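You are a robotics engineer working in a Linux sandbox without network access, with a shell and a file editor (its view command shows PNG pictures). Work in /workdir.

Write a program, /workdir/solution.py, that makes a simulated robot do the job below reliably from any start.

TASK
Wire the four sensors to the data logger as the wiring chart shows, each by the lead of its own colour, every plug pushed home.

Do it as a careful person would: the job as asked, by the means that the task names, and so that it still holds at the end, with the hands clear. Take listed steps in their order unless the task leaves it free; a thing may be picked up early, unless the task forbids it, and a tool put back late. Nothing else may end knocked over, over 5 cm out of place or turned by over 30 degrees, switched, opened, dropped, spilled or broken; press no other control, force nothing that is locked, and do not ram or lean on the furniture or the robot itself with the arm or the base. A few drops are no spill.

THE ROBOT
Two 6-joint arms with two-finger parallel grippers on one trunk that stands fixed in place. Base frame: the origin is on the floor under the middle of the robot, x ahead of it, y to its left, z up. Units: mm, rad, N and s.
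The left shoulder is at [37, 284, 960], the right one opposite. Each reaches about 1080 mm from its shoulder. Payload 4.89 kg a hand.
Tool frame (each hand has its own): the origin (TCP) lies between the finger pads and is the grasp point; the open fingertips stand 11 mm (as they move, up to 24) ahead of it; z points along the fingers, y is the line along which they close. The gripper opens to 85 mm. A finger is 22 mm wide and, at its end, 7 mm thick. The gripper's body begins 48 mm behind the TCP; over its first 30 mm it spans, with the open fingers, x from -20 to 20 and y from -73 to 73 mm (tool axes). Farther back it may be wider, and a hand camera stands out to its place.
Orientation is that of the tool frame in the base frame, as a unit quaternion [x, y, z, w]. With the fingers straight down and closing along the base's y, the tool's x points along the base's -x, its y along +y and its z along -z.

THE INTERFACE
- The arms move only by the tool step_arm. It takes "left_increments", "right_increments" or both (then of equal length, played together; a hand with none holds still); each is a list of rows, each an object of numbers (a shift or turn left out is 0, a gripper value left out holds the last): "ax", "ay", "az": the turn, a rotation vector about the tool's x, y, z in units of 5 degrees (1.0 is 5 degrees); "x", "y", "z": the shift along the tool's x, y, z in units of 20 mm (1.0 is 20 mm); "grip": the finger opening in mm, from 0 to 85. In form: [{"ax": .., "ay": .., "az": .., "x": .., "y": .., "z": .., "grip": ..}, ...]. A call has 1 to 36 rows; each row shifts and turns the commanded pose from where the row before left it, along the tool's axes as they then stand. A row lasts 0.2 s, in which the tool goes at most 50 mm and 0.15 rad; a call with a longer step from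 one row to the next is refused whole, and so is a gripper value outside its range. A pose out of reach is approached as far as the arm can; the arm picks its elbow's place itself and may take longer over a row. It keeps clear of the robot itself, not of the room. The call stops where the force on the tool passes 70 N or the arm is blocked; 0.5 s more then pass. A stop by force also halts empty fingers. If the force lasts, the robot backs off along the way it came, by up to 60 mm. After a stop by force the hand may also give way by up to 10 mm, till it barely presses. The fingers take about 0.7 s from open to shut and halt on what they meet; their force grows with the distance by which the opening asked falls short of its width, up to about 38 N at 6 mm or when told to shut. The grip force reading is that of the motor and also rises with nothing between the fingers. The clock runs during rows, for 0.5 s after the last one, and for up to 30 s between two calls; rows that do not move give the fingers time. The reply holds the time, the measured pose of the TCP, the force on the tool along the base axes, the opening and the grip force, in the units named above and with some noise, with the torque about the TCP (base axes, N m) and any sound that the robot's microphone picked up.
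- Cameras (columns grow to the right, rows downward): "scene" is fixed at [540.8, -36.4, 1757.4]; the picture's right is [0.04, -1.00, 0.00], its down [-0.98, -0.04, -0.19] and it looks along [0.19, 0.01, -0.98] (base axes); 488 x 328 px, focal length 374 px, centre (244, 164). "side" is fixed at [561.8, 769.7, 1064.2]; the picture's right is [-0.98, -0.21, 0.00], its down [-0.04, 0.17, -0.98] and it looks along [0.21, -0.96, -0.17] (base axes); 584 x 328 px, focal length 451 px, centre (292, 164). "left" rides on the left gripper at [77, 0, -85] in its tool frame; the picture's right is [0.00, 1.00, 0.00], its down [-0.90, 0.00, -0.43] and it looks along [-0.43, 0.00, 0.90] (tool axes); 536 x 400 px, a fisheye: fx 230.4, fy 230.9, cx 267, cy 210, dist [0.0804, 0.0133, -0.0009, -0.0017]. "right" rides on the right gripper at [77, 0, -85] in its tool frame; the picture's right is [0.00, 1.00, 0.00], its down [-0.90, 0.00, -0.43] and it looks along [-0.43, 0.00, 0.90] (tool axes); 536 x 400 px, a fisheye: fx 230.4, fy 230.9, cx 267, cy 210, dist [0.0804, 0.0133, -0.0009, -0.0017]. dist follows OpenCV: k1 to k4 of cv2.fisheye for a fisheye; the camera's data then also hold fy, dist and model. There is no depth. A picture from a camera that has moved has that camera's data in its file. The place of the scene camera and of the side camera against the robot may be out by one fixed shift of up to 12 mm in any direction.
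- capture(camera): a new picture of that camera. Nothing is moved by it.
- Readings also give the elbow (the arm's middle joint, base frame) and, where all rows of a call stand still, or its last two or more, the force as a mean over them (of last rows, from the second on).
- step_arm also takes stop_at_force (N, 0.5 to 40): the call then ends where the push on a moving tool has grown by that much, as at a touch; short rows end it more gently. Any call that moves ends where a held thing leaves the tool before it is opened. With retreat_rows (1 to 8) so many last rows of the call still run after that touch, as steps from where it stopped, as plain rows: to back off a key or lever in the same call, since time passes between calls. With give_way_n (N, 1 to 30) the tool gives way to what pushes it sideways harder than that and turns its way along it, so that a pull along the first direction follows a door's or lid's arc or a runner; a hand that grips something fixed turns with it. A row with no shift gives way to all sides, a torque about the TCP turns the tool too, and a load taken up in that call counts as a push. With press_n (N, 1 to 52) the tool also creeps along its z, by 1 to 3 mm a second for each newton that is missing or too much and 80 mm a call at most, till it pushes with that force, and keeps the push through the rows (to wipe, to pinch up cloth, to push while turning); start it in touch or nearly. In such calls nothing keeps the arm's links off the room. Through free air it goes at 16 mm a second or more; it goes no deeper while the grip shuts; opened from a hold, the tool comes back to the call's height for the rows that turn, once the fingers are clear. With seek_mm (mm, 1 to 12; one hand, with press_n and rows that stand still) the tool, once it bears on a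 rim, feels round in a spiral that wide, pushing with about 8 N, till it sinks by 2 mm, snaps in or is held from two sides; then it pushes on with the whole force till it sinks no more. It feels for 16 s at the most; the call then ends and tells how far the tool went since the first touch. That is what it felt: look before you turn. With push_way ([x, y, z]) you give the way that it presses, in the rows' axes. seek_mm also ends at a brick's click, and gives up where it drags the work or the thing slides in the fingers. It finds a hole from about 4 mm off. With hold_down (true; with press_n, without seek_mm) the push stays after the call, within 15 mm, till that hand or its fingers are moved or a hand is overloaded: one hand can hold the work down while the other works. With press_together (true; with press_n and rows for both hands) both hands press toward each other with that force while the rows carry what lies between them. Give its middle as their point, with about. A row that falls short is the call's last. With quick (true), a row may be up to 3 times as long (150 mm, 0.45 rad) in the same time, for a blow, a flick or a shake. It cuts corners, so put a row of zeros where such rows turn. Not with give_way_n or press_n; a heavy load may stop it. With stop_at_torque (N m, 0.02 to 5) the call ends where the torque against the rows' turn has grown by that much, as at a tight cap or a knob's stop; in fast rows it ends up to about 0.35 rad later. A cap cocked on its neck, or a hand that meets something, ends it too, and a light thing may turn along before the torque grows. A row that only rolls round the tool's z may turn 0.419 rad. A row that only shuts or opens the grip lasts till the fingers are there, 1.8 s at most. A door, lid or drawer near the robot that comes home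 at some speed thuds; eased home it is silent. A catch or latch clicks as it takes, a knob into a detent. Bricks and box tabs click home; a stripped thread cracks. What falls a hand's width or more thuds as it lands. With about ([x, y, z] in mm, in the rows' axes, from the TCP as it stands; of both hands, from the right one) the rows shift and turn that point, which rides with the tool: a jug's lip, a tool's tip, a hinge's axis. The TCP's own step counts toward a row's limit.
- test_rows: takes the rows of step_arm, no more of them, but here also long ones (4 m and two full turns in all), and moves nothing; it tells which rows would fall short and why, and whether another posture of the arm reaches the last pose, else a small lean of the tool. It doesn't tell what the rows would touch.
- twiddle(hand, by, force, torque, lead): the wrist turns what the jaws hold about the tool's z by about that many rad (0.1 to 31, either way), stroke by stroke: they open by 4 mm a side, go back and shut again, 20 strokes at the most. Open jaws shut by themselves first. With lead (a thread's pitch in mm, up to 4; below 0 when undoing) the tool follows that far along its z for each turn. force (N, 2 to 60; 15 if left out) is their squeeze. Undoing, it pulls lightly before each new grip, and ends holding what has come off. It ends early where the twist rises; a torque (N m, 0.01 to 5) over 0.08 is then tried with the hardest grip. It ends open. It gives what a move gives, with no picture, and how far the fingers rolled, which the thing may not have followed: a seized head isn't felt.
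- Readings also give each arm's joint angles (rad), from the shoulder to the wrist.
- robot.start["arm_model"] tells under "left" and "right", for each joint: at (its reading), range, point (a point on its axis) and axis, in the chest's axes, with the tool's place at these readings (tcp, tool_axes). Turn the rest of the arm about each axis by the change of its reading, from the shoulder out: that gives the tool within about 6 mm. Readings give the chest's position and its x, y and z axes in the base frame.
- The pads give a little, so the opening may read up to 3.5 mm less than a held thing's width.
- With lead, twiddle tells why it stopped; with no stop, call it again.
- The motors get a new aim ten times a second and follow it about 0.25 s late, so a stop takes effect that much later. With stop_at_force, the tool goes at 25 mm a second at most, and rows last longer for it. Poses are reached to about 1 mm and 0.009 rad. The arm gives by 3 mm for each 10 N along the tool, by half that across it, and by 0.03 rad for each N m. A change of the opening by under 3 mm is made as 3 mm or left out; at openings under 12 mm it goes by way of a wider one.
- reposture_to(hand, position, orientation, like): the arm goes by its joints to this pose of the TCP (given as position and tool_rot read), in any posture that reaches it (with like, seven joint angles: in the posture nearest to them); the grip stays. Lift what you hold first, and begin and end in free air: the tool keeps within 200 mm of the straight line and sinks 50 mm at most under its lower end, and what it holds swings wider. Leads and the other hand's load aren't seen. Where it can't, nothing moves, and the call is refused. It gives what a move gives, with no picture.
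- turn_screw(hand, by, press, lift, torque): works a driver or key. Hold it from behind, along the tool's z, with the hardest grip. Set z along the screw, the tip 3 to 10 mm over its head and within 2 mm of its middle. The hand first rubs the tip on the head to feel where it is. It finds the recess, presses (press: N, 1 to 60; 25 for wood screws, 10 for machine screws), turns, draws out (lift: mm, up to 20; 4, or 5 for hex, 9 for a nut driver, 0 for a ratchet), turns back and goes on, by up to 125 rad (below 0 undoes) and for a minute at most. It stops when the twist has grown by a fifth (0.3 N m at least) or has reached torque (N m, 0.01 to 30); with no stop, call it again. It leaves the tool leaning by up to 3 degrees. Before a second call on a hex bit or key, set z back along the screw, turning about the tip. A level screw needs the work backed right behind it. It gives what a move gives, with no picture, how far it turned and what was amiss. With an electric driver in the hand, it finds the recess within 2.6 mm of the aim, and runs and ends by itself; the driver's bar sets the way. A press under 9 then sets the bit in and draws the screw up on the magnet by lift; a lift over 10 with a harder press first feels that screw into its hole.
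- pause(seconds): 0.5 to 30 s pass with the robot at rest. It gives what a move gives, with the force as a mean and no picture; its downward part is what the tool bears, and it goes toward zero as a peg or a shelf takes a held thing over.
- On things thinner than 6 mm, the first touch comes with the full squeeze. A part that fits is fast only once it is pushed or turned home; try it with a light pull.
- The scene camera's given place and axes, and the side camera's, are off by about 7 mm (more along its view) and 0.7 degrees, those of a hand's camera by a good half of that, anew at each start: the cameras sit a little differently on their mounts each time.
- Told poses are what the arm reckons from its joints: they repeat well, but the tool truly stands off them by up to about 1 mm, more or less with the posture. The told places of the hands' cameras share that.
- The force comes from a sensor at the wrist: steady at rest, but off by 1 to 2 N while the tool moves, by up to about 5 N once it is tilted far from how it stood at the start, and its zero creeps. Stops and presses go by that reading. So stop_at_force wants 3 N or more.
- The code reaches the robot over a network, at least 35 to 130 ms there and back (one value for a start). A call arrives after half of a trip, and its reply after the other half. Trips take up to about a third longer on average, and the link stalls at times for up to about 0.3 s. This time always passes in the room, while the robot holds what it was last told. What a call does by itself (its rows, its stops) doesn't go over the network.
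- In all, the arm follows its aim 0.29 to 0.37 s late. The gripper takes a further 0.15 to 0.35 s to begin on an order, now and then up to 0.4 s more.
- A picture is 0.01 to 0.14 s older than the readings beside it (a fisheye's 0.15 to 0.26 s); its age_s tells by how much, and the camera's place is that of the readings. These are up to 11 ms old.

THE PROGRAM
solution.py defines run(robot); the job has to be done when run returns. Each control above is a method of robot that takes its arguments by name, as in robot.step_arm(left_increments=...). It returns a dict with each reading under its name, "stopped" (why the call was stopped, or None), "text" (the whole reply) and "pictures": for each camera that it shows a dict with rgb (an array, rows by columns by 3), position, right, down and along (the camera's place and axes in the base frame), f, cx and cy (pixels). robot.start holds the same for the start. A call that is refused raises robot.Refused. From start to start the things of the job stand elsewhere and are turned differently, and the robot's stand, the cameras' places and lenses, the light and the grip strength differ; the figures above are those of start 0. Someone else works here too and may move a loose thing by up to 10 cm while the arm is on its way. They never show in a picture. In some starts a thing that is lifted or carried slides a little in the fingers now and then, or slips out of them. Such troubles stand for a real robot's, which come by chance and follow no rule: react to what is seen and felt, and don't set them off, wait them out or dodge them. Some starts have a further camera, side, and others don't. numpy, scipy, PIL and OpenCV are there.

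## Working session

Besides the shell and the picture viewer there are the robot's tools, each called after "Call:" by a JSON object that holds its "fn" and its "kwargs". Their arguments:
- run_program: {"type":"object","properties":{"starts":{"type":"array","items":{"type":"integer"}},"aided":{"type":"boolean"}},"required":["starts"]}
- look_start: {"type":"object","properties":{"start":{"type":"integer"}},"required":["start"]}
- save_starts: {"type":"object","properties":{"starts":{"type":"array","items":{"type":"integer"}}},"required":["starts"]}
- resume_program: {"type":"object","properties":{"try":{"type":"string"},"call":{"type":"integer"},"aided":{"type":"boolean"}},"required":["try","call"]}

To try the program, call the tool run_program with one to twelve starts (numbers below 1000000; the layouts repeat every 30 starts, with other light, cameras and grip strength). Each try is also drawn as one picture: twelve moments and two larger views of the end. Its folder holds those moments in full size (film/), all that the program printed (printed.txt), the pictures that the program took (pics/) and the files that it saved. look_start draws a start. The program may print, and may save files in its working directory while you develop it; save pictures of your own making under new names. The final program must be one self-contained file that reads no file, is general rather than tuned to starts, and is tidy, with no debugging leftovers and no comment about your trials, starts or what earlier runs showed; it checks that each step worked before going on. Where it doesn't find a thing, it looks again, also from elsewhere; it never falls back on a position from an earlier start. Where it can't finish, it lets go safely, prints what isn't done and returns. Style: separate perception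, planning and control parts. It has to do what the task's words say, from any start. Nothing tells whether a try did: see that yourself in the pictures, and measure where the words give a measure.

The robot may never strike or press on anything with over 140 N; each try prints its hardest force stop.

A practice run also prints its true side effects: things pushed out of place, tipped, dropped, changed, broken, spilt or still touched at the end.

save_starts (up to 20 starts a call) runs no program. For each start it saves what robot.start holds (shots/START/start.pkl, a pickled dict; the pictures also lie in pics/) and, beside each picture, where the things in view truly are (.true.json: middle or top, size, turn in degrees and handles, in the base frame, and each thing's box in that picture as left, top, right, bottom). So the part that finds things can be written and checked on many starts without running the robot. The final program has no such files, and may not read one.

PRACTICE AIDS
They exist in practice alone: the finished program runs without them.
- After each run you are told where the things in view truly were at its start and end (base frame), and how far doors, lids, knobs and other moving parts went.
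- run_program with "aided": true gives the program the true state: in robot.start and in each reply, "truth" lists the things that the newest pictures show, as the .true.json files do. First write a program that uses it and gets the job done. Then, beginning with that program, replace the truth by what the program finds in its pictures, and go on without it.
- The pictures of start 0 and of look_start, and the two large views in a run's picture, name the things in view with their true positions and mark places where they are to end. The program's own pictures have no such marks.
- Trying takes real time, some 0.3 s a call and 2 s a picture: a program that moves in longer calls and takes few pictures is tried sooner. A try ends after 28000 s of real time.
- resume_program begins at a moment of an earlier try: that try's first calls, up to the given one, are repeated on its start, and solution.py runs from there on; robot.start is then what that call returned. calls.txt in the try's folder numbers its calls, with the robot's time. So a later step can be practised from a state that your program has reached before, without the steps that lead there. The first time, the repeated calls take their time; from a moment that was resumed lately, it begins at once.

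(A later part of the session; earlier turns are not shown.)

```bash
cd /workdir; ls; wc -l src/*; cat build.py; cat dev/log.py
```

```text
build.py
dev
mont.py
pics
runs
shots
solution.py
src
start0
v
   36 src/00_head.py
  125 src/10_geometry.py
   80 src/20_view.py
  176 src/30_equipment.py
   68 src/40_chart.py
  187 src/45_leads.py
  160 src/47_cords.py
  102 src/50_space.py
  244 src/60_actions.py
   75 src/70_arms.py
   95 src/75_inspect.py
  167 src/80_worker.py
   72 src/90_job.py
 1587 total
import glob,sys
src=''.join(open(f).read() for f in sorted(glob.glob('/workdir/src/*.py')))
open('/workdir/dev/sol.py','w').write(src)
if len(sys.argv)>1:
    extra=''.join(open(f).read() for f in sys.argv[1:] if f!='-')
    open('/workdir/solution.py','w').write(src+extra)


# ---- development logging (not part of the final program)
import pickle, time, inspect, sys
np.set_printoptions(precision=1,suppress=True,linewidth=200)
_N=[0]; _A=[None]; _LOG=open('log.txt','w')
def log(*a):
    print(f"[{_A[0].reading['t']:6.1f} v{_N[0]}]" if _A[0] else '',*a,file=_LOG,flush=True)
def _look(self,hand):
    _A[0]=self
    reply=self.robot.capture(camera=hand)
    pic=dict(reply["pictures"][hand]); rgb=pic.pop('rgb')
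    _N[0]+=1
    tag=[f.function for f in inspect.stack()[1:5] if not f.function.startswith('<') and f.function!='look'][0]
    pickle.dump(dict(pic=pic,png=cv2.imencode('.png',rgb)[1],hand=hand,pos=self.pose(hand).position,axes=self.pose(hand).axes,opening=self.opening(hand),mount=self.mounts[hand],truth=reply.get('truth'),t=self.reading['t']),open(f'v{_N[0]:03d}_{hand[0]}_{tag}.pkl','wb'))
    self.truth=reply.get('truth')
    for l in reply['text'].splitlines():
        if l.startswith('heard'): log('   capture',l)
    return View(reply["pictures"][hand], self.pose(hand), self.opening(hand), self.mounts[hand])
Arms.look=_look
_step=Arms.step; _C=[0]
def _step2(self,rows,**o):
    _A[0]=self; r=_step(self,rows,**o); _C[0]+=1
    extra=[l for l in self.reading['text'].splitlines() if not l.startswith(('left_','right_','chest','t:','left joints','right joints','stops so far'))]
    who=[f.function for f in inspect.stack()[1:6] if f.function not in('follow','go','_step2','w')][:2]
    if (r or extra or 'press_n' in o) and not (who[0]=='touch_down' and 'heard' not in str(extra)):
        h=list(rows)[0]
        log('    step',who,{k:v for k,v in o.items() if k!='push_way'},self.pose(h).position,tool_angles(self.pose(h).axes),'F',self.reading[h+'_ft_force'],'o',self.opening(h),' / '.join(e[:70] for e in extra))
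    return r
Arms.step=_step2
def _pl(p): return f"{p.colour[0]}{_RIG[0].frame.to_local(p.middle)} h{heading_of(p.axis):.0f}"+(f" t{np.degrees(np.arcsin(p.axis[2])):.0f}" if abs(p.axis[2])>0.01 else '')
_RIG=[None]
def wrapf(owner,name,before=None,after=None):
    get=(lambda: owner[name]) if isinstance(owner,dict) else (lambda: getattr(owner,name))
    f=get()
    def w(*a,**k):
        if before: before(*a,**k)
        t=time.process_time()
        try: r=f(*a,**k)
        except Trouble as e:
            if name=='perform': log('  TROUBLE',e)
            raise
        if after: after(r,time.process_time()-t,*a,**k)
        return r
    if isinstance(owner,dict): owner[name]=w
    else: setattr(owner,name,w)
G=globals()
def _rig(r,t,arms,*a):
    _RIG[0]=r; pickle.dump((r.frame.position,r.frame.axes,r.sockets,arms.mounts),open('cal.pk','wb')); log('rig',r.frame.position,round(heading_of(r.inward),2))
wrapf(G,'measure_sockets',after=_rig)
wrapf(G,'read_wiring',after=lambda r,t,*a: log('wiring',r))
def _sv(r,t,w,*a,**k):
    log(f'scene ({t:.0f}s) calls {_C[0]+_N[0]}',' '.join(map(_pl,r.plugs)),'filled',list(w.rig.filled))
    pickle.dump(dict(plugs=[(p.colour,p.middle,p.axis) for p in r.plugs],cords=r.cords,filled=dict(w.rig.filled)),open(f's{_N[0]:03d}.pk','wb'))
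wrapf(G,'survey',after=_sv)
_GAPS=[]
wrapf(G,'plug_gap',after=lambda r,t,v,c,s,i: (r is None or not abs(r)<=1.0) and log('  gap',c,_RIG[0].frame.to_local(s)[1].round(),r))
wrapf(Worker,'perform',before=lambda s,a,p: log('ACTION',a.kind,_pl(a.plug),tuple(vars(a.grasp).values()),_pl(a.target) if isinstance(a.target,Plug) else a.target))
wrapf(Worker,'close_in',after=lambda r,t,s,h,p,g: log('  close_in shift',r[0].middle-p.middle,f'raised {r[1]:.1f}'))
wrapf(Worker,'pick',after=lambda r,t,s,h,*a,**k: log('  picked',s.arms.opening(h),s.held.middle,'p%.0f'%np.degrees(np.arctan2(s.held.axis[2],-s.held.axis[0]))))
def _fit(r,t,views,g,**k):
    who=inspect.stack()[2].function
    if who=='see_in_hand':
        T=views[0].tool; tr=[T.to_local(x['centre']) for x in (_A[0].truth or []) if x['name']==g.colour+' plug']
        log('  in hand',g.in_local(T).middle,'->',r[0].in_local(T).middle,f'mis {r[1]:.2f}','truth',min(tr,key=np.linalg.norm) if tr else None)
    elif who=='close_in' and r[1]>0.2: log(f'  hover mis {r[1]:.2f}')
wrapf(G,'fit_plug',after=_fit)
wrapf(Worker,'push_home',before=lambda s,h,p: log('  push to',p.position,tool_angles(p.axes)))
```

```bash
cd /workdir; cat src/00_head.py src/10_geometry.py src/20_view.py
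```

```text
"""Wire four sensors to a data logger as its wiring chart shows.

The two hand cameras find the equipment, calibrate themselves on its sockets and
read the chart. Then the leads are wired one plug at a time: look, choose a
grasp, pick the plug up, push it home and check it. A plug that lies badly is
first moved to a better place, by its body or by its cord.

Parts: geometry, perception, planning, control, the job. Units are mm, N and
degrees.
"""
import itertools
from dataclasses import dataclass, replace
from functools import lru_cache

import cv2
import numpy as np
from scipy import ndimage, optimize, spatial
from scipy.spatial.transform import Rotation

HANDS = ("left", "right")
SIDE = {"left": 1.0, "right": -1.0}
COLOURS = ("red", "yellow", "green", "blue")
UP = np.array([0.0, 0.0, 1.0])

# The plug, along its axis from its middle toward the pin.
PLUG_REAR, BODY_REAR, BODY_FRONT, COLLAR_FRONT, PIN_TIP = -25.0, -14.0, 11.0, 15.0, 25.0
PLUG_RADIUS, CORD_RADIUS, CORD_LENGTH = 7.0, 2.0, 400.0

# Its parts, as the place and the radius of each of their rims.
BODY = ((BODY_REAR, 6.6), (BODY_FRONT - 0.5, 6.6))
COLLAR = ((BODY_FRONT - 0.5, 6.5), (COLLAR_FRONT, 6.5))
RELIEF = ((PLUG_REAR, 3.6), (BODY_REAR - 1.5, 3.9))
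CORD_START = ((PLUG_REAR - 12.0, 2.2), (PLUG_REAR, 2.2))

# The equipment.
CHANNELS, CHANNEL_PITCH, RING_RADIUS, SOCKET_HEIGHT = 6, 34.0, 8.75, 45.0


# =============================================================================
# Geometry
# =============================================================================

def unit(vector):
    return np.asarray(vector, float) / np.linalg.norm(vector)


def wrap(angle):
    return (angle + 180.0) % 360.0 - 180.0


def level(heading):
    """The level unit vector with this heading."""
    return np.array([np.cos(np.radians(heading)), np.sin(np.radians(heading)), 0.0])


def heading_of(vector):
    return float(np.degrees(np.arctan2(vector[1], vector[0])))


def tool_axes(heading, pitch, roll=0.0):
    """Axes of a tool that points down, with its camera behind it as seen along the heading.

    The pitch leans the fingertips forward and the roll leans them to the left.
    """
    turn = Rotation.from_euler("ZXY", [heading, roll, -pitch], degrees=True)
    return turn.as_matrix() @ np.diag([-1.0, 1.0, -1.0])


def tool_angles(axes):
    """Heading, pitch and roll of a tool."""
    heading, roll, back = Rotation.from_matrix(axes @ np.diag([-1.0, 1.0, -1.0])).as_euler("ZXY", degrees=True)
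    return np.array([heading, -back, roll])


@dataclass(frozen=True)
class Pose:
    position: np.ndarray
    axes: np.ndarray

    def to_base(self, points):
        return self.position + np.asarray(points, float) @ self.axes.T

    def to_local(self, points):
        return (np.asarray(points, float) - self.position) @ self.axes

    def shifted(self, shift):
        return Pose(self.position + shift, self.axes)


@dataclass(frozen=True)
class Grid:
    """Square cells on a plane: rows run along `down`, columns along `right`."""
    corner: np.ndarray
    down: np.ndarray
    right: np.ndarray
    shape: tuple
    cell: float

    @staticmethod
    def around(middle, down, right, height, width, cell):
        shape = (2 * int(height / cell / 2) + 1, 2 * int(width / cell / 2) + 1)
        corner = middle - cell * (shape[0] // 2 * down + shape[1] // 2 * right)
        return Grid(corner, down, right, shape, cell)

    def point(self, row, column):
        return self.corner + self.cell * (np.multiply.outer(row, self.down) + np.multiply.outer(column, self.right))

    def points(self):
        return self.point(*np.indices(self.shape))

    def index(self, points):
        offset = (np.asarray(points, float) - self.corner) / self.cell
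        return offset @ self.down, offset @ self.right

    def lookup(self, layer, points, outside=0.0):
        return ndimage.map_coordinates(layer, self.index(points), order=1, cval=outside)


def disc(diameter):
    size = 2 * int(diameter / 2) + 1
    return cv2.getStructuringElement(cv2.MORPH_ELLIPSE, (size, size))


def box_corners(xs, ys, zs):
    return np.array(list(itertools.product(xs, ys, zs)), float)


def fingertip(opening):
    """How far the fingertips stand ahead of the TCP: they swing on links of 57 mm."""
    return np.sqrt(57.0 ** 2 - (opening / 2 - 6.0) ** 2) - 33.0


def finger_parts(opening):
    """The corners of convex pieces that make up the fingers, in the tool frame: pads first."""
    inner, tip = opening / 2, fingertip(opening)
    crank = np.arctan2(inner - 4.9, tip + 32.0) - 0.718
    knuckle_y, knuckle_z = 30.6 + 31.8 * np.cos(crank + 0.13), -83.5 - 31.8 * np.sin(crank + 0.13)
    joint = box_corners((-14, 14), (inner + 8, inner + 32), (tip - 51,))
    pad = box_corners((-11, 11), (inner, inner + 7), (tip - 38, tip))
    back = np.vstack([box_corners((-8, 8), (inner + 5, inner + 7), (tip - 2,)),
                      box_corners((-8, 8), (inner + 5, inner + 14), (tip - 18, tip - 34))])
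    shank = np.vstack([box_corners((-14, 14), (inner + 2, inner + 16), (tip - 36,)), joint])
    outer = np.vstack([joint, box_corners((-14, 14), (knuckle_y - 12, knuckle_y + 7), (knuckle_z,))])
    link = np.vstack([box_corners((-20, 20), (inner + 1, inner + 14), (tip - 40,)),
                      box_corners((-20, 20), (5, 20), (-78,))])
    return [part * (1, side, 1) for part in (pad, back, shank, outer, link) for side in (1, -1)]


PALM = [box_corners((-20, 20), (-30, 30), (-78, -48)), box_corners((-52, 32), (-38, 38), (-140, -78))]
CAMERA_AND_WRIST = [box_corners((62, 102), (-16, 16), (-116, -80)), box_corners((-42, 42), (-42, 42), (-290, -140))]


def box_distance(points, low, high):
    """The distance of points from an upright box, negative inside it."""
    beyond = np.maximum(np.asarray(low) - points, points - np.asarray(high))
    return np.linalg.norm(np.maximum(beyond, 0.0), axis=-1) + np.minimum(beyond.max(axis=-1), 0.0)


def segment_distance(points, start, end):
    share = np.clip((points - start) @ (end - start) / ((end - start) @ (end - start)), 0.0, 1.0)
    return np.linalg.norm(points - start - np.multiply.outer(share, end - start), axis=-1)


# =============================================================================
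# Perception: pictures
# =============================================================================

LENS_PLACE = np.array([77.0, 0.0, -85.0])
FIELD_OF_VIEW = np.radians(60.0)


class View:
    """A picture from a hand camera, with the pose of the hand at that moment."""

    def __init__(self, picture, tool, opening, mount_error):
        self.tool, self.opening = tool, opening
        self.focal = np.array([picture["f"], picture.get("fy", picture["f"])], float)
        self.centre = np.array([picture["cx"], picture["cy"]], float)
        self.distortion = np.asarray(picture.get("dist", np.zeros(4)), float)
        self.told = Pose(np.asarray(picture["position"], float),
                         np.column_stack([picture["right"], picture["down"], picture["along"]]).astype(float))
        self.camera = self.corrected(mount_error)
        self.clear = self._clear_pixels(picture["rgb"].shape[:2])
        self.image = self._balanced(picture["rgb"].astype(np.float32))
        self.tints = tints(self.image)
        self.backdrop = dict.fromkeys(COLOURS, np.zeros(self.clear.shape, np.uint8))

    def corrected(self, mount_error):
        """The camera's pose, given its shift (mm) and turn (rad) from the told one."""
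        return Pose(self.told.to_base(mount_error[:3]),
                    self.told.axes @ Rotation.from_rotvec(mount_error[3:]).as_matrix())

    def _bend(self, angle):
        return angle * np.polyval([*self.distortion[::-1], 1.0], angle ** 2)

    def project(self, points, camera=None):
        local = (camera or self.camera).to_local(points)
        radius = np.hypot(local[..., 0], local[..., 1]) + 1e-9
        angle = np.minimum(np.arctan2(radius, local[..., 2]), np.pi / 2)
        return self.centre + self.focal * local[..., :2] * (self._bend(angle) / radius)[..., None]

    def rays(self, pixels):
        flat = (np.asarray(pixels, float) - self.centre) / self.focal
        bent = np.linalg.norm(flat, axis=-1, keepdims=True) + 1e-9
        angles = np.linspace(0.0, np.pi / 2, 500)
        angle = np.interp(bent, self._bend(angles), angles)
        return np.concatenate([flat * np.sin(angle) / bent, np.cos(angle)], axis=-1) @ self.camera.axes.T

    def sample(self, layer, points):
        """The values of a picture-sized layer where a two-dimensional array of points shows."""
        return cv2.remap(layer, self.project(points).astype(np.float32), None, cv2.INTER_LINEAR)

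    def sees(self, points):
        return self.sample(self.clear, np.atleast_2d(points).reshape(1, -1, 3)).reshape(np.shape(points)[:-1]) > 0.5

    def _clear_pixels(self, shape):
        """1 where the lens shows the room, 0 outside its circle and on the gripper."""
        clear = np.zeros(shape, np.uint8)
        cv2.circle(clear, tuple(int(c) for c in self.centre), int(self.focal[0] * self._bend(FIELD_OF_VIEW)), 1, -1)
        for part in finger_parts(self.opening) + PALM:
            edges = np.vstack([part, (part[:, None] + part[None]).reshape(-1, 3) / 2])
            outline = cv2.convexHull(np.rint(self.project(self.tool.to_base(edges))).astype(np.int32))
            cv2.fillConvexPoly(clear, outline, 0)
        return cv2.erode(clear, disc(3)).astype(np.float32)

    def _balanced(self, rgb):
        """The picture scaled so that its light grey surfaces are white, that is 1."""
        pixels = rgb[self.clear > 0]
        top, low = pixels.max(axis=1), pixels.min(axis=1)
        plain = top - low < 0.25 * top
        light = plain & (low >= np.percentile(low[plain], 65))
        return rgb / np.median(pixels[light], axis=0)


def tints(image):
    """How strongly each pixel shows each of the four colours: 0 for not at all, 1 for fully."""
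    r, g, b = np.moveaxis(image, -1, 0)
    excess = np.stack([(r - np.maximum(g, b)) / 0.55, (np.minimum(r, g) - b) / 0.50,
                       (g - np.maximum(r, b)) / 0.38, (b - np.maximum(r, g)) / 0.42])
    excess = np.where(excess >= excess.max(axis=0), excess, 0.0) / (image.max(axis=-1) + 0.15)
    return dict(zip(COLOURS, np.clip(excess, 0.0, 1.0).astype(np.float32)))
```

```bash
cd /workdir; cat src/30_equipment.py
```

```text
# =============================================================================
# Perception: the bench, the equipment and its sockets
# =============================================================================

AHEAD, LEFT = level(0.0), level(90.0)


def bench_frame(origin, heading):
    """A frame on the bench top at the foot of the front faces: x into them, y to the left, z up."""
    return Pose(np.asarray(origin, float), np.column_stack([level(heading), level(heading + 90.0), UP]))


def find_bench_height(views):
    """The height at which the thin coloured things, the leads, fall together in two views."""
    thin = []
    for view in views:
        layers = np.clip(np.dstack(list(view.tints.values())) - 0.2, 0, 1)
        solid = cv2.morphologyEx((layers.max(axis=2) > 0.1).astype(np.uint8), cv2.MORPH_CLOSE, disc(5))
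        bulky = cv2.dilate(cv2.morphologyEx(solid, cv2.MORPH_OPEN, disc(13)), disc(25))
        on_white = cv2.blur(view.image.min(axis=2), (21, 21)) > 0.65
        thin.append(layers * (view.clear * on_white * (bulky == 0))[..., None])
    heights, agreement = np.arange(620.0, 840.0, 4.0), []
    for height in heights:
        points = Grid.around(np.array([740.0, 0.0, height]), -AHEAD, -LEFT, 360, 760, 3.0).points()
        first, second = (ndimage.gaussian_filter(view.sample(layers, points), (1.2, 1.8, 0), order=(0, 1, 0))
                         for view, layers in zip(views, thin))
        overlap = max((first * np.roll(second, shift, axis=0)).sum() for shift in range(-5, 6))
        agreement.append(overlap / (np.linalg.norm(first) * np.linalg.norm(second) + 1e-6))
    best = int(np.argmax(ndimage.gaussian_filter1d(agreement, 1.0)))
    return heights[best] - PLUG_RADIUS if agreement[best] > 0.15 else None


def find_sensor_row(views, height):
    """The bench frame and each sensor's place along it, from the feet of four coloured boxes in a row."""
    points = Grid.around(np.array([860.0, 0.0, height]), -AHEAD, -LEFT, 560, 1100, 2.0).points()
    nearest = np.argmin([np.linalg.norm(points - view.camera.position, axis=2) for view in views], axis=0)
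    blobs = []
    for colour in COLOURS:
        mask = np.choose(nearest, [view.sample(view.tints[colour], points) > 0.3 for view in views])
        holes, _ = ndimage.label(~mask)
        mask |= np.bincount(holes.ravel())[holes] < 400
        labels, count = ndimage.label(cv2.morphologyEx(mask.astype(np.uint8), cv2.MORPH_OPEN, disc(15)))
        blobs.append([points[labels == k] for k in range(1, count + 1)])

    def foot(blob, inward):
        depth, across = blob @ inward, blob @ np.cross(UP, inward)
        near = depth < depth.min() + 50.0
        strips = ((across[near] - across[near].min()) / 4.0).astype(int)
        fronts = blob[near][np.ravel(ndimage.minimum_position(depth[near], strips, np.unique(strips)))]
        return fronts[np.abs(fronts @ inward - np.sort(fronts @ inward)[len(fronts) // 2]) < 8.0].mean(axis=0)

    rows = []
    for choice in itertools.product(*blobs):
        inward = AHEAD
        for _ in range(3):
            feet = np.array([foot(blob, inward) for blob in choice])
            inward = np.cross(np.linalg.svd(feet - feet.mean(axis=0))[2][0], UP)
            inward = inward * np.sign(inward[0])
        frame = bench_frame(feet.mean(axis=0), heading_of(inward))
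        local = frame.to_local(feet)
        gaps = np.diff(np.sort(local[:, 1]))
        if np.abs(local[:, 0]).max() < 15 and gaps.min() > 50 and CHANNELS * CHANNEL_PITCH < gaps.max() < 500:
            rows.append((gaps.sum() + frame.position[0] + 5 * np.abs(local[:, 0]).max(), frame, local[:, 1]))
    if not rows:
        return None
    _, frame, places = min(rows, key=lambda row: row[0])
    order = np.sort(places)
    widest = int(np.argmax(np.diff(order)))
    logger = order[widest:widest + 2].mean()
    return frame.shifted(frame.axes[:, 1] * logger), dict(zip(COLOURS, places - logger))


def roundness(view, grid):
    """For each cell of a front face, how well the edges around it form a socket's ring (up to 1)."""
    points = grid.points()
    image = cv2.GaussianBlur(view.sample(view.image, points), (0, 0), 0.6 / grid.cell)
    dy, dx = np.gradient(image, grid.cell, axis=(0, 1))
    weight = view.sample(view.clear, points) / ((dx * dx + dy * dy).sum(axis=2) + 0.015 ** 2)
    reach = int(RING_RADIUS / grid.cell) + 4
    y, x = np.mgrid[-reach:reach + 1, -reach:reach + 1] * grid.cell
    rim = np.exp(-0.5 * ((np.hypot(x, y) - RING_RADIUS) / 0.6) ** 2)
    rim, angle = rim / rim.sum(), 2 * np.arctan2(y, x)
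    return (cv2.filter2D(((dx * dx - dy * dy).sum(axis=2) * weight).astype(np.float32), -1, rim * np.cos(angle))
            + cv2.filter2D((2 * (dx * dy).sum(axis=2) * weight).astype(np.float32), -1, rim * np.sin(angle)))


def face_grid(frame, middle, height, width, cell=0.5):
    return Grid.around(middle, -UP, -frame.axes[:, 1], height, width, cell)


def find_channels(view, frame):
    """The logger's sockets, as the best row of evenly spaced rings on or near the front plane."""
    best = (0.4, None)
    offsets = CHANNEL_PITCH * ((CHANNELS - 1) / 2 - np.arange(CHANNELS))
    for depth in np.arange(-21.0, 22.0, 3.0):
        grid = face_grid(frame, frame.to_base([depth, 0.0, 55.0]), 110, 320, 1.0)
        rings = cv2.dilate(roundness(view, grid), disc(3))
        row = np.mean([np.roll(rings, int(round(offset)), axis=1) for offset in offsets], axis=0)
        peak = np.unravel_index(np.argmax(row), row.shape)
        if row[peak] > best[0]:
            best = (row[peak], grid.point(*peak) + np.outer(offsets, frame.axes[:, 1]))
    return best[1]


def find_ring(view, frame, guess, within):
    """The middle of the socket's ring near a guess, on the front plane through the guess."""
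    sight = guess - view.camera.position
    if unit(sight) @ frame.axes[:, 0] < 0.5 or np.linalg.norm(sight) > 290 or not view.sees(guess):
        return None
    span = 2 * (within + RING_RADIUS + 3)
    grid = face_grid(frame, guess, span, span)
    score = roundness(view, grid) * (np.linalg.norm(grid.points() - guess, axis=2) <= within)
    if score.max() < 0.45:
        return None
    middle = grid.point(*np.unravel_index(np.argmax(score), score.shape))

    angles = np.radians(np.arange(0.0, 360.0, 7.5))
    spokes = np.outer(np.cos(angles), grid.right) + np.outer(np.sin(angles), grid.down)
    radii = RING_RADIUS + np.arange(-3.0, 3.01, 0.1)
    points = middle + spokes[:, None] * radii[:, None]
    profile = ndimage.gaussian_filter1d(view.sample(view.image, points), 5.0, axis=1, order=1, mode="nearest")
    outward = unit(np.median(profile[:, 20:41].sum(axis=1), axis=0))
    edge = radii[np.argmax(profile @ outward, axis=1)]
    model = np.column_stack([np.cos(angles), np.sin(angles), np.ones_like(angles)])
    visible = view.sees(points[:, -1])
    good = visible
    for tolerance in (1.2, 0.7, 0.5):
        if good.mean() < 0.7:
            return None
        circle = np.linalg.lstsq(model[good], edge[good], rcond=None)[0]
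        good = visible & (np.abs(model @ circle - edge) < tolerance)
    if good.mean() < 0.7 or abs(circle[2] - RING_RADIUS) > 1.2:
        return None
    return middle + circle[0] * grid.right + circle[1] * grid.down


@dataclass
class Sighting:
    hand: str
    view: View
    socket: object
    pixel: np.ndarray


def calibrate(sightings, frame, sockets):
    """Fit the sockets' places and both cameras' mounts to all sightings of the rings.

    Sockets are named by channel number or by sensor colour. Returns the logger's heading,
    the sockets, the mount error of each hand and the typical misfit in pixels.
    """
    channels = np.arange(1, CHANNELS + 1)
    first = np.concatenate([np.mean([sockets[c] for c in channels], axis=0), [heading_of(frame.axes[:, 0])],
                            *(sockets[colour] for colour in COLOURS), np.zeros(15)])
    scale = np.array([4.0] * 3 + [0.008] * 3)

    def unpack(values):
        logger = bench_frame(values[:3], values[3])
        places = {int(c): logger.to_base([0.0, CHANNEL_PITCH * (channels.mean() - c), 0.0]) for c in channels}
        places.update(zip(COLOURS, values[4:16].reshape(4, 3)))
        return logger, places, dict(zip(HANDS, values[16:28].reshape(2, 6) * scale))

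    def misfits(values):
        logger, places, mounts = unpack(values)
        cameras = {id(s.view): s.view.corrected(mounts[s.hand]) for s in {id(s.view): s for s in sightings}.values()}
        between_arms = values[28:]
        errors = [s.view.project(places[s.socket] + SIDE[s.hand] * between_arms, cameras[id(s.view)]) - s.pixel
                  for s in sightings]
        sensors = logger.to_local(values[4:16].reshape(4, 3))
        return np.concatenate([np.ravel(errors) / 0.3, values[16:28], between_arms / 0.5,
                               sensors[:, 0] / 3.0, sensors[:, 2] / 5.0, (values[4:16] - first[4:16]) / 30.0])

    fit = optimize.least_squares(misfits, first, loss="soft_l1", f_scale=1.5)
    _, places, mounts = unpack(fit.x)
    return fit.x[3], places, mounts, 0.3 * np.median(np.abs(fit.fun[:2 * len(sightings)]))
```

```bash
cd /workdir; cat src/40_chart.py src/45_leads.py src/47_cords.py
```

```text
# =============================================================================
# Perception: the wiring chart
# =============================================================================

# The strokes of the digits, in a box 10 high.
DIGIT_STROKES = {
    1: [[(1.2, 2.3), (3.7, 0.8), (3.7, 9.2)], [(1.0, 9.3), (6.2, 9.3)]],
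    2: [[(1.1, 2.5), (1.8, 1.1), (3.4, 0.7), (5.0, 1.2), (5.6, 2.8), (5.0, 4.4), (1.9, 7.2), (1.0, 9.2), (6.0, 9.2)]],
    3: [[(1.1, 2.3), (1.9, 1.0), (3.5, 0.7), (5.1, 1.2), (5.6, 2.7), (4.8, 4.2), (3.1, 4.8)],
        [(3.1, 4.8), (5.0, 5.4), (5.8, 7.1), (5.1, 8.8), (3.5, 9.3), (1.8, 8.9), (0.9, 7.6)]],
    4: [[(4.9, 9.4), (4.9, 0.7), (0.7, 7.1), (6.4, 7.1)]],
    5: [[(5.5, 0.8), (1.7, 0.8), (1.4, 5.0), (3.6, 4.0), (5.3, 4.8), (5.9, 6.7), (5.2, 8.6), (3.4, 9.3), (1.8, 8.9),
         (1.0, 7.7)]],
    6: [[(5.6, 1.8), (4.8, 0.8), (3.4, 0.7), (2.1, 1.3), (1.3, 2.9), (1.1, 5.3), (1.4, 7.8), (2.4, 9.0), (3.6, 9.3),
         (5.1, 8.8), (5.9, 7.4), (5.8, 5.8), (5.0, 4.6), (3.7, 4.3), (2.3, 4.7), (1.3, 5.7)]],
}


def digit_pattern(digit, blur):
    """A bold digit 44 pixels high with a margin, ink as 1."""
    pattern = np.zeros((216, 160), np.float32)
    for stroke in DIGIT_STROKES[digit]:
        cv2.polylines(pattern, [np.int32(np.array(stroke) * 17.6 + 20)], False, 1.0, 26)
    return cv2.GaussianBlur(cv2.resize(pattern, (40, 54), interpolation=cv2.INTER_AREA), (0, 0), blur)


def chart_line(mask):
    """The two ends (column, row) of the longest patch that is a label with a thin line to its right."""
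    labels, _ = ndimage.label(mask)
    best = None
    for k, (rows, columns) in enumerate(ndimage.find_objects(labels), 1):
        length = columns.stop - columns.start
        if length < 100 or (best is not None and length < best[1, 0] - best[0, 0]):
            continue
        patch = labels[rows, columns] == k
        top, bottom = patch.argmax(axis=0), len(patch) - 1 - patch[::-1].argmax(axis=0)
        thickness = bottom - top + 1
        label = np.median(thickness[:length // 2])
        if np.median(thickness[-length // 3:]) > 0.45 * label or not 5 < length / label < 11:
            continue
        inner = np.arange(length // 8, length - 3)
        axis = np.polyfit(inner, (top + bottom)[inner] / 2, 1)
        ends = np.array([np.argmax(thickness > label / 2), length - 1])
        best = np.column_stack([ends + columns.start, np.polyval(axis, ends) + rows.start])
    return best


def read_chart(view, frame):
    """How well each digit fits the box at the end of each colour's line: colours by channels, or None."""
    leaning = unit(frame.axes @ [0.5, 0.0, 0.86])
    grid = Grid.around(frame.to_base([250.0, 0.0, 150.0]), -leaning, -frame.axes[:, 1], 400, 1000, 1.0)
    points = grid.points()
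    lines = [chart_line(view.sample(view.tints[colour], points) > 0.22) for colour in COLOURS]
    if any(line is None for line in lines):
        return None
    lines = np.array(lines)
    rows = 30.0 + 54.0 * np.argsort(np.argsort(lines[:, 1, 1]))
    flat = np.array([[(0.0, row), (350.0, row)] for row in rows])
    homography = cv2.findHomography(flat.reshape(-1, 2), lines.reshape(-1, 2))[0]
    if np.abs(cv2.perspectiveTransform(flat, homography) - lines).max() > 3.0:
        return None
    sheet = cv2.perspectiveTransform(np.dstack(np.indices((444, 1200))[::-1]) / 2.0, homography)
    ink = 1.0 - view.sample(view.image, grid.point(sheet[..., 1], sheet[..., 0])).mean(axis=2)
    return np.array([[max(cv2.matchTemplate(ink[2 * row - 37:2 * row + 38, 1024:1098], digit_pattern(digit, blur),
                                            cv2.TM_CCOEFF_NORMED).max() for blur in (1.5, 2.5, 3.5))
                      for digit in DIGIT_STROKES] for row in rows.astype(int)])


# =============================================================================
# Perception: plugs
# =============================================================================

@dataclass(frozen=True)
class Plug:
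    colour: str
    middle: np.ndarray
    axis: np.ndarray

    def at(self, along):
        return self.middle + np.multiply.outer(along, self.axis)

    def in_base(self, pose):
        return Plug(self.colour, pose.to_base(self.middle), pose.axes @ self.axis)

    def in_local(self, pose):
        return Plug(self.colour, pose.to_local(self.middle), self.axis @ pose.axes)


def plug_patterns(headings):
    """Weights on cells of 1 mm that answer to a plug's colour and to its dark strain relief."""
    down, right = np.mgrid[-38:39, -38:39]
    for heading in np.radians(headings):
        along = -down * np.cos(heading) - right * np.sin(heading)
        aside = np.abs(down * np.sin(heading) - right * np.cos(heading))

        def zone(first, last, inner, outer):
            cells = (along >= first) & (along <= last) & (aside >= inner) & (aside <= outer)
            return cells / cells.sum()

        colour = (zone(BODY_REAR + 2, BODY_FRONT - 2, 0, 5.5) - 0.7 * zone(BODY_REAR, BODY_FRONT, 9.5, 13)
                  - 0.4 * zone(BODY_FRONT + 5, PIN_TIP + 4, 0, 7) - 0.4 * zone(PLUG_REAR, BODY_REAR - 5, 0, 7)
                  + 0.3 * zone(-37, PLUG_REAR - 3, 0, 2))
        yield colour, 0.6 * zone(PLUG_REAR + 1, BODY_REAR - 3, 0, 2.5)


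def plug_candidates(view, frame, region, colours):
    """The plugs that seem to lie on the bench within a grid, as (score, plug)."""
    points = region.points() + PLUG_RADIUS * UP
    near = np.linalg.norm((points - view.camera.position)[..., :2], axis=2) < 300.0
    usable = view.sample(view.clear, points) * near * (frame.to_local(points)[..., 0] < 0)
    dark = usable * np.clip(1.6 - 2.6 * view.sample(view.image, points).max(axis=2), 0, 1).astype(np.float32)
    headings = np.arange(0.0, 360.0, 7.5)
    patterns = np.array(list(plug_patterns(headings)), np.float32)
    found = []
    for colour in colours:
        tint = (usable * np.clip(view.sample(view.tints[colour], points) / 0.55, 0, 1)).astype(np.float32)
        bulk = cv2.blur(tint, (9, 9))
        bulk[(bulk < 0.78) | (cv2.blur(tint, (41, 41)) > 0.6)] = 0
        layers = np.pad(np.stack([tint, dark * (1 - tint)]), ((0, 0), (60, 60), (60, 60)))
        labels, _ = ndimage.label(bulk)
        for rows, columns in ndimage.find_objects(labels):
            if max(rows.stop - rows.start, columns.stop - columns.start) > 90:
                continue
            patch = layers[:, rows.start + 18:rows.stop + 102, columns.start + 18:columns.stop + 102]
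            scores = np.array([sum(cv2.matchTemplate(layer, weights, cv2.TM_CCORR)
                                   for layer, weights in zip(patch, pattern)) for pattern in patterns])
            while scores.max() > 0.85:
                turn, row, column = np.unravel_index(np.argmax(scores), scores.shape)
                middle = region.point(rows.start + row - 4, columns.start + column - 4) + PLUG_RADIUS * UP
                found.append((scores.max(), Plug(colour, middle, frame.axes @ level(headings[turn]))))
                scores[:, max(row - 12, 0):row + 13, max(column - 12, 0):column + 13] = 0
    return found


def plug_rims(plug, part):
    """Points on the rims of a part of a plug; the part lists each rim's place along the axis and its radius."""
    aside = unit(np.cross(UP, plug.axis))
    angles = np.linspace(0, 2 * np.pi, 20, endpoint=False)
    ring = np.outer(np.cos(angles), aside) + np.outer(np.sin(angles), np.cross(plug.axis, aside))
    return np.vstack([plug.at(along) + radius * ring for along, radius in part])


def depth_inside(view, plug, part, pixels):
    """How many pixels inside the outline of a part of the plug each pixel lies."""
    rims = view.project(plug_rims(plug, part))
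    outline = rims[cv2.convexHull(rims.astype(np.float32), returnPoints=False)[:, 0]]
    edges = np.roll(outline, -1, axis=0) - outline
    inward = edges[:, ::-1] * (-1, 1) / (np.linalg.norm(edges, axis=1, keepdims=True) + 1e-9)
    return (pixels @ inward.T - (outline * inward).sum(axis=1)).min(axis=1)


def body_cover(view, plug, pixels):
    """The share of each pixel that would show the colour of the plug's body or of the start of its cord."""
    depth = depth_inside(view, plug, BODY, pixels)
    lens = (view.camera.position - plug.middle) @ plug.axis
    if lens < BODY_REAR:
        depth = np.maximum(np.minimum(depth, -depth_inside(view, plug, RELIEF, pixels)),
                           depth_inside(view, plug, CORD_START, pixels))
    elif lens > BODY_FRONT:
        depth = np.minimum(depth, -depth_inside(view, plug, COLLAR, pixels))
    return 0.5 + 0.5 * np.tanh(depth / 1.0)


def body_evidence(view, plug, margin):
    """The pixels in and around the plug's body that nothing hides, and how much of its colour they show."""
    corners = view.project(plug.middle + box_corners(*[(-22, 22)] * 3))
    low = np.maximum(corners.min(axis=0), 0).astype(int)
    high = np.minimum(corners.max(axis=0), view.clear.shape[::-1]).astype(int)
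    pixels = np.mgrid[low[0]:max(low[0], high[0]), low[1]:max(low[1], high[1])].reshape(2, -1).T
    scale = view.focal[0] / np.linalg.norm(plug.middle - view.camera.position)
    depth = depth_inside(view, plug, BODY, pixels) / scale
    at = tuple(pixels.T[::-1])
    foreign = np.max([view.tints[colour][at] for colour in COLOURS if colour != plug.colour], axis=0) > 0.3
    keep = (depth > -margin) & (view.clear[at] > 0) & ~foreign & (view.backdrop[plug.colour][at] == 0)
    tint, core = view.tints[plug.colour][at], depth > 2.0
    if not core.any() or keep[core].mean() < 0.4 or np.percentile(tint[core & keep], 70) < 0.3:
        return None
    return pixels[keep], np.clip(tint[keep] / np.percentile(tint[core & keep], 70) * 1.4 - 0.2, 0, 1)


def fit_plug(views, guess, spread=(8.0, 8.0, 2.0, 20.0, 6.0)):
    """The plug whose body best matches the views, and the share of the body that fails to match.

    `spread` tells how far the guess may be off along, aside and up (mm) and in heading and tilt.
    """
    aside = unit(np.cross(UP, guess.axis))
    axes = np.array([guess.axis, aside, np.cross(guess.axis, aside)])

    def moved(values):
        change = values * spread
        return Plug(guess.colour, guess.middle + change[:3] @ axes, unit([1.0, *np.radians(change[3:])] @ axes))

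    values = np.zeros(5)
    for margin in (6.0, 3.0):
        evidence = [(view, found) for view in views if (found := body_evidence(view, moved(values), margin))]
        if not evidence:
            return guess, 1.0

        def misfits(trial):
            plug = moved(trial)
            return np.concatenate([body_cover(view, plug, pixels) - seen for view, (pixels, seen) in evidence]
                                  + [trial])

        values = optimize.least_squares(misfits, values, ftol=1e-3, xtol=1e-3, max_nfev=20).x
    plug = moved(values)
    covers = [(body_cover(view, plug, pixels) > 0.5, seen > 0.5) for view, (pixels, seen) in evidence]
    return plug, max((cover != seen).sum() / max(cover.sum(), 1) for cover, seen in covers)


def find_plugs(views, frame, region, colours=COLOURS):
    """The plugs that lie on the bench within a grid, the surest first."""
    candidates = [found for view in views for found in plug_candidates(view, frame, region, colours)]
    plugs = []

    def known(plug):
        return any(np.linalg.norm(plug.at(-2.0) - other.at(-2.0)) < 11.0 for other in plugs)

    for _, guess in sorted(candidates, key=lambda found: -found[0]):
        if not known(guess):
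            near = sorted((view for view in views if view.sees(guess.middle)),
                          key=lambda view: np.linalg.norm(view.camera.position - guess.middle))
            plug, mismatch = fit_plug(near[:3], guess)
            if mismatch < 0.42 and not known(plug) and frame.to_local(plug.middle)[0] < 2.0 - PLUG_RADIUS:
                plugs.append(plug)
    return plugs


def plug_gap(views, colour, socket, inward):
    """How far a plug in this socket stands short of home, by its dark strain relief; None if there is none."""
    gaps = np.arange(-4.0, 12.0, 0.5)
    home = Plug(colour, socket - COLLAR_FRONT * inward, inward)
    scores = []
    for view in views:
        if np.linalg.norm(home.middle - view.camera.position) > 320 or not view.sees(home.at([-40.0, 0.0])).all():
            continue
        around = view.project(home.at(-18.0) + box_corners(*[(-22, 22)] * 3))
        low, high = np.maximum(around.min(axis=0), 0).astype(int), around.max(axis=0).astype(int)
        pixels = np.mgrid[low[0]:min(high[0], view.clear.shape[1]), low[1]:min(high[1], view.clear.shape[0])]
        pixels = pixels.reshape(2, -1).T
        tint = np.clip(view.tints[colour][tuple(pixels.T[::-1])] / 0.55, 0, 1)
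        dark = np.clip(1.6 - 2.6 * view.image[tuple(pixels.T[::-1])].max(axis=1), 0, 1) * (1 - tint)
        row = []
        for gap in gaps:
            plug = replace(home, middle=home.at(-gap))
            body = body_cover(view, plug, pixels)
            relief = np.minimum(depth_inside(view, plug, RELIEF, pixels), -depth_inside(view, plug, CORD_START, pixels))
            relief = 0.5 + 0.5 * np.tanh(relief / 0.8)
            row.append(np.average(tint, weights=body) * np.average(dark, weights=relief))
        scores.append(row)
    if not scores:
        return np.nan
    score = np.mean(scores, axis=0)
    return gaps[np.argmax(score)] if score.max() > 0.2 else None


# =============================================================================
# Perception: cords and the bench as a whole
# =============================================================================

COURSE_STEP, HANGING = 6.0, 10.0


@dataclass(frozen=True, eq=False)
class LooseEnd:
    """A plug on the bench, the course of its cord, and for each step of that whether another lead lies over it."""
    plug: Plug
    course: np.ndarray
    crossed: np.ndarray


@dataclass
class Scene:
    """What is not yet wired, and the points of each colour's cord."""
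    ends: list
    cords: dict

    def ends_of(self, colour):
        return [end for end in self.ends if end.plug.colour == colour]


def outline_mask(view, shapes, grow):
    """1 on the pixels that show these convex shapes, each given by its points."""
    mask = np.zeros(view.clear.shape, np.uint8)
    for points in shapes:
        cv2.fillConvexPoly(mask, cv2.convexHull(np.rint(view.project(points)).astype(np.int32)), 1)
    return cv2.dilate(mask, disc(2 * grow + 1))


def plug_body(plug):
    return plug_rims(plug, ((BODY_REAR - 1.0, PLUG_RADIUS + 1.0), (COLLAR_FRONT, PLUG_RADIUS + 1.0)))


def find_cords(views, region, plugs):
    """For each colour, the points on and over the bench where its cord is.

    A point counts where two views show colour that nothing else explains and no view shows bare bench.
    """
    shown, bare = [], []
    for view in views:
        tinted = np.dstack([view.tints[colour] > 0.28 for colour in COLOURS]).astype(np.uint8)
        known = np.dstack([outline_mask(view, [plug_body(plug) for plug in plugs if plug.colour == colour], 2)
                           | view.backdrop[colour] for colour in COLOURS])
        on_light = cv2.blur(view.image.min(axis=2), (15, 15)) > 0.38
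        hidden = np.maximum(outline_mask(view, map(plug_body, plugs), 0), view.clear == 0)
        shown.append((tinted * (1 - known) * (view.clear * on_light)[..., None]).astype(np.float32))
        bare.append(((1 - cv2.dilate(tinted, disc(3))) * (1 - hidden)[..., None]).astype(np.float32))

    cords = {colour: [] for colour in COLOURS}
    for height in np.arange(CORD_RADIUS, SOCKET_HEIGHT + 10.0, 3.0):
        points = region.points() + height * UP
        votes, vetoes, watchers = 0, 0, 0
        for view, colours, blank in zip(views, shown, bare):
            near = (np.linalg.norm(points - view.camera.position, axis=2) < 420.0)[..., None]
            votes += near & (view.sample(colours, points) > 0.5)
            vetoes += near & (view.sample(blank, points) > 0.7)
            watchers += near & (view.sample(view.clear, points) > 0.5)[..., None]
        lying = height == CORD_RADIUS
        found = (vetoes == 0) & (votes >= (np.clip(watchers, 1, 2) if lying else 2))
        for k, colour in enumerate(COLOURS):
            cords[colour].append(points[found[..., k]])
            for view, colours in zip(views, shown if lying else []):
                pixels = np.clip(np.rint(view.project(cords[colour][0])).astype(int), 0, np.array(view.clear.shape[::-1]) - 1)
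                explained = np.zeros(view.clear.shape, np.uint8)
                explained[pixels[:, 1], pixels[:, 0]] = 1
                colours[..., k] *= 1 - cv2.dilate(explained, disc(7))
    return {colour: np.vstack(points) for colour, points in cords.items()}


def trace_cord(points, start, direction):
    """The course of a cord through its points, from a place on it and in a direction."""
    course = [start]
    while len(course) * COURSE_STEP < CORD_LENGTH and len(points):
        offsets = (points - course[-1]) * (1.0, 1.0, 0.6)
        distances = np.linalg.norm(offsets, axis=1) + 1e-9
        ahead = offsets @ direction / distances
        cones = ((distances > 4.0) & (distances < reach) & (ahead > cone)
                 for reach, cone in ((12.0, 0.6), (26.0, 0.85), (16.0, 0.0)))
        near = next((cone for cone in cones if cone.sum() >= 2), None)
        if near is None:
            break
        aim = np.average(points[near], axis=0, weights=np.exp(3.0 * ahead[near]))
        direction = unit((aim - course[-1]) * (1.0, 1.0, 0.6))
        course.append(course[-1] + COURSE_STEP * unit(aim - course[-1]))
        points = points[np.linalg.norm(points - course[-2], axis=1) > 4.0]
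    return np.array(course)


def overhead_view(views, point):
    """Of the views that show a point, the one that looks down on it most steeply; None if none shows it."""
    return max((view for view in views if view.sees(point)), default=None,
               key=lambda view: unit(view.camera.position - point)[2])


def find_crossings(views, colour, course, cords):
    """For each step of a course, whether another cord hangs over it or hides it by lying across it."""
    others = np.vstack([points for other, points in cords.items() if other != colour])
    crossed = np.zeros(len(course), bool)
    for k, (point, onward) in enumerate(zip(course, np.diff(course, axis=0))):
        above = others[np.linalg.norm((others - point)[:, :2], axis=1) < 4.5, 2] - point[2]
        view = overhead_view(views, point) if len(above) else None
        if (above > HANGING).sum() >= 3:
            crossed[k] = True
        elif view is not None:
            patch = Grid.around(point, unit(onward), unit(np.cross(UP, onward)), COURSE_STEP + 1, 8.0, 0.5).points()
            own = view.sample(view.tints[colour], patch).max(axis=1)
            foreign = np.max([view.sample(view.tints[c], patch).max(axis=1) for c in COLOURS if c != colour], axis=0)
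            crossed[k] = ((own < 0.2) & (foreign > 0.4)).any()
    return crossed


def find_cord_piece(view, piece):
    """A short piece of lying cord, given as a plug, shifted sideways to where the view shows it; None if it doesn't."""
    patch = Grid.around(piece.middle, piece.axis, unit(np.cross(UP, piece.axis)), 12.0, 24.0, 0.5)
    profile = view.sample(view.tints[piece.colour] * view.clear, patch.points()).mean(axis=0)
    profile = ndimage.gaussian_filter1d(profile, 2.0)
    column = np.argmax(profile * (1.0 - 0.5 * np.linspace(-1, 1, len(profile)) ** 2))
    return replace(piece, middle=patch.point(patch.shape[0] // 2, column)) if profile[column] > 0.3 else None


def find_bench_edge(views, frame):
    """The place of the bench's front edge in the bench frame: where its light top ends."""
    strip = Grid.around(frame.to_base([-250.0, 0.0, 0.0]), -frame.axes[:, 0], frame.axes[:, 1], 300, 400, 2.0)
    points = strip.points()
    seen = sum(view.sample(view.clear, points).sum(axis=1) for view in views)
    light = sum((view.sample(view.clear, points) * (view.sample(view.image, points).min(axis=2) > 0.55)).sum(axis=1)
                for view in views)
    on_bench = (light > 0.3 * seen) & (seen > 20)
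    return frame.to_local(strip.point(np.argmin(np.append(on_bench, False)), 0))[0]


def settled(plug, frame):
    """The plug laid flat on the bench, unless it clearly rests on something."""
    height = frame.to_local(plug.middle)[2] - PLUG_RADIUS
    if height > 2.0:
        return plug
    return Plug(plug.colour, plug.middle - height * UP, level(heading_of(plug.axis)))


def read_bench(views, frame, edge, seated):
    """The loose plugs and all cords, given the place of the bench's edge and the plugs that sit in sockets."""
    def region(cell, margin):
        middle = frame.to_base([edge / 2, 0.0, 0.0])
        return Grid.around(middle, -frame.axes[:, 0], -frame.axes[:, 1], 2 * margin - edge, 860, cell)

    plugs = [settled(plug, frame) for plug in find_plugs(views, frame, region(1.0, 30.0))
             if frame.to_local(plug.middle)[0] > edge]
    cords = find_cords(views, region(2.0, -2.0), plugs + seated)
    ends = []
    for plug in plugs:
        onward = trace_cord(cords[plug.colour], plug.at(PLUG_REAR) - 3.0 * UP, -plug.axis)
        course = np.vstack([plug.at(np.arange(PLUG_REAR + COURSE_STEP, BODY_FRONT, COURSE_STEP)[::-1]), onward])
        ends.append(LooseEnd(plug, course, find_crossings(views, plug.colour, course, cords)))
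    return Scene(ends, cords)
```

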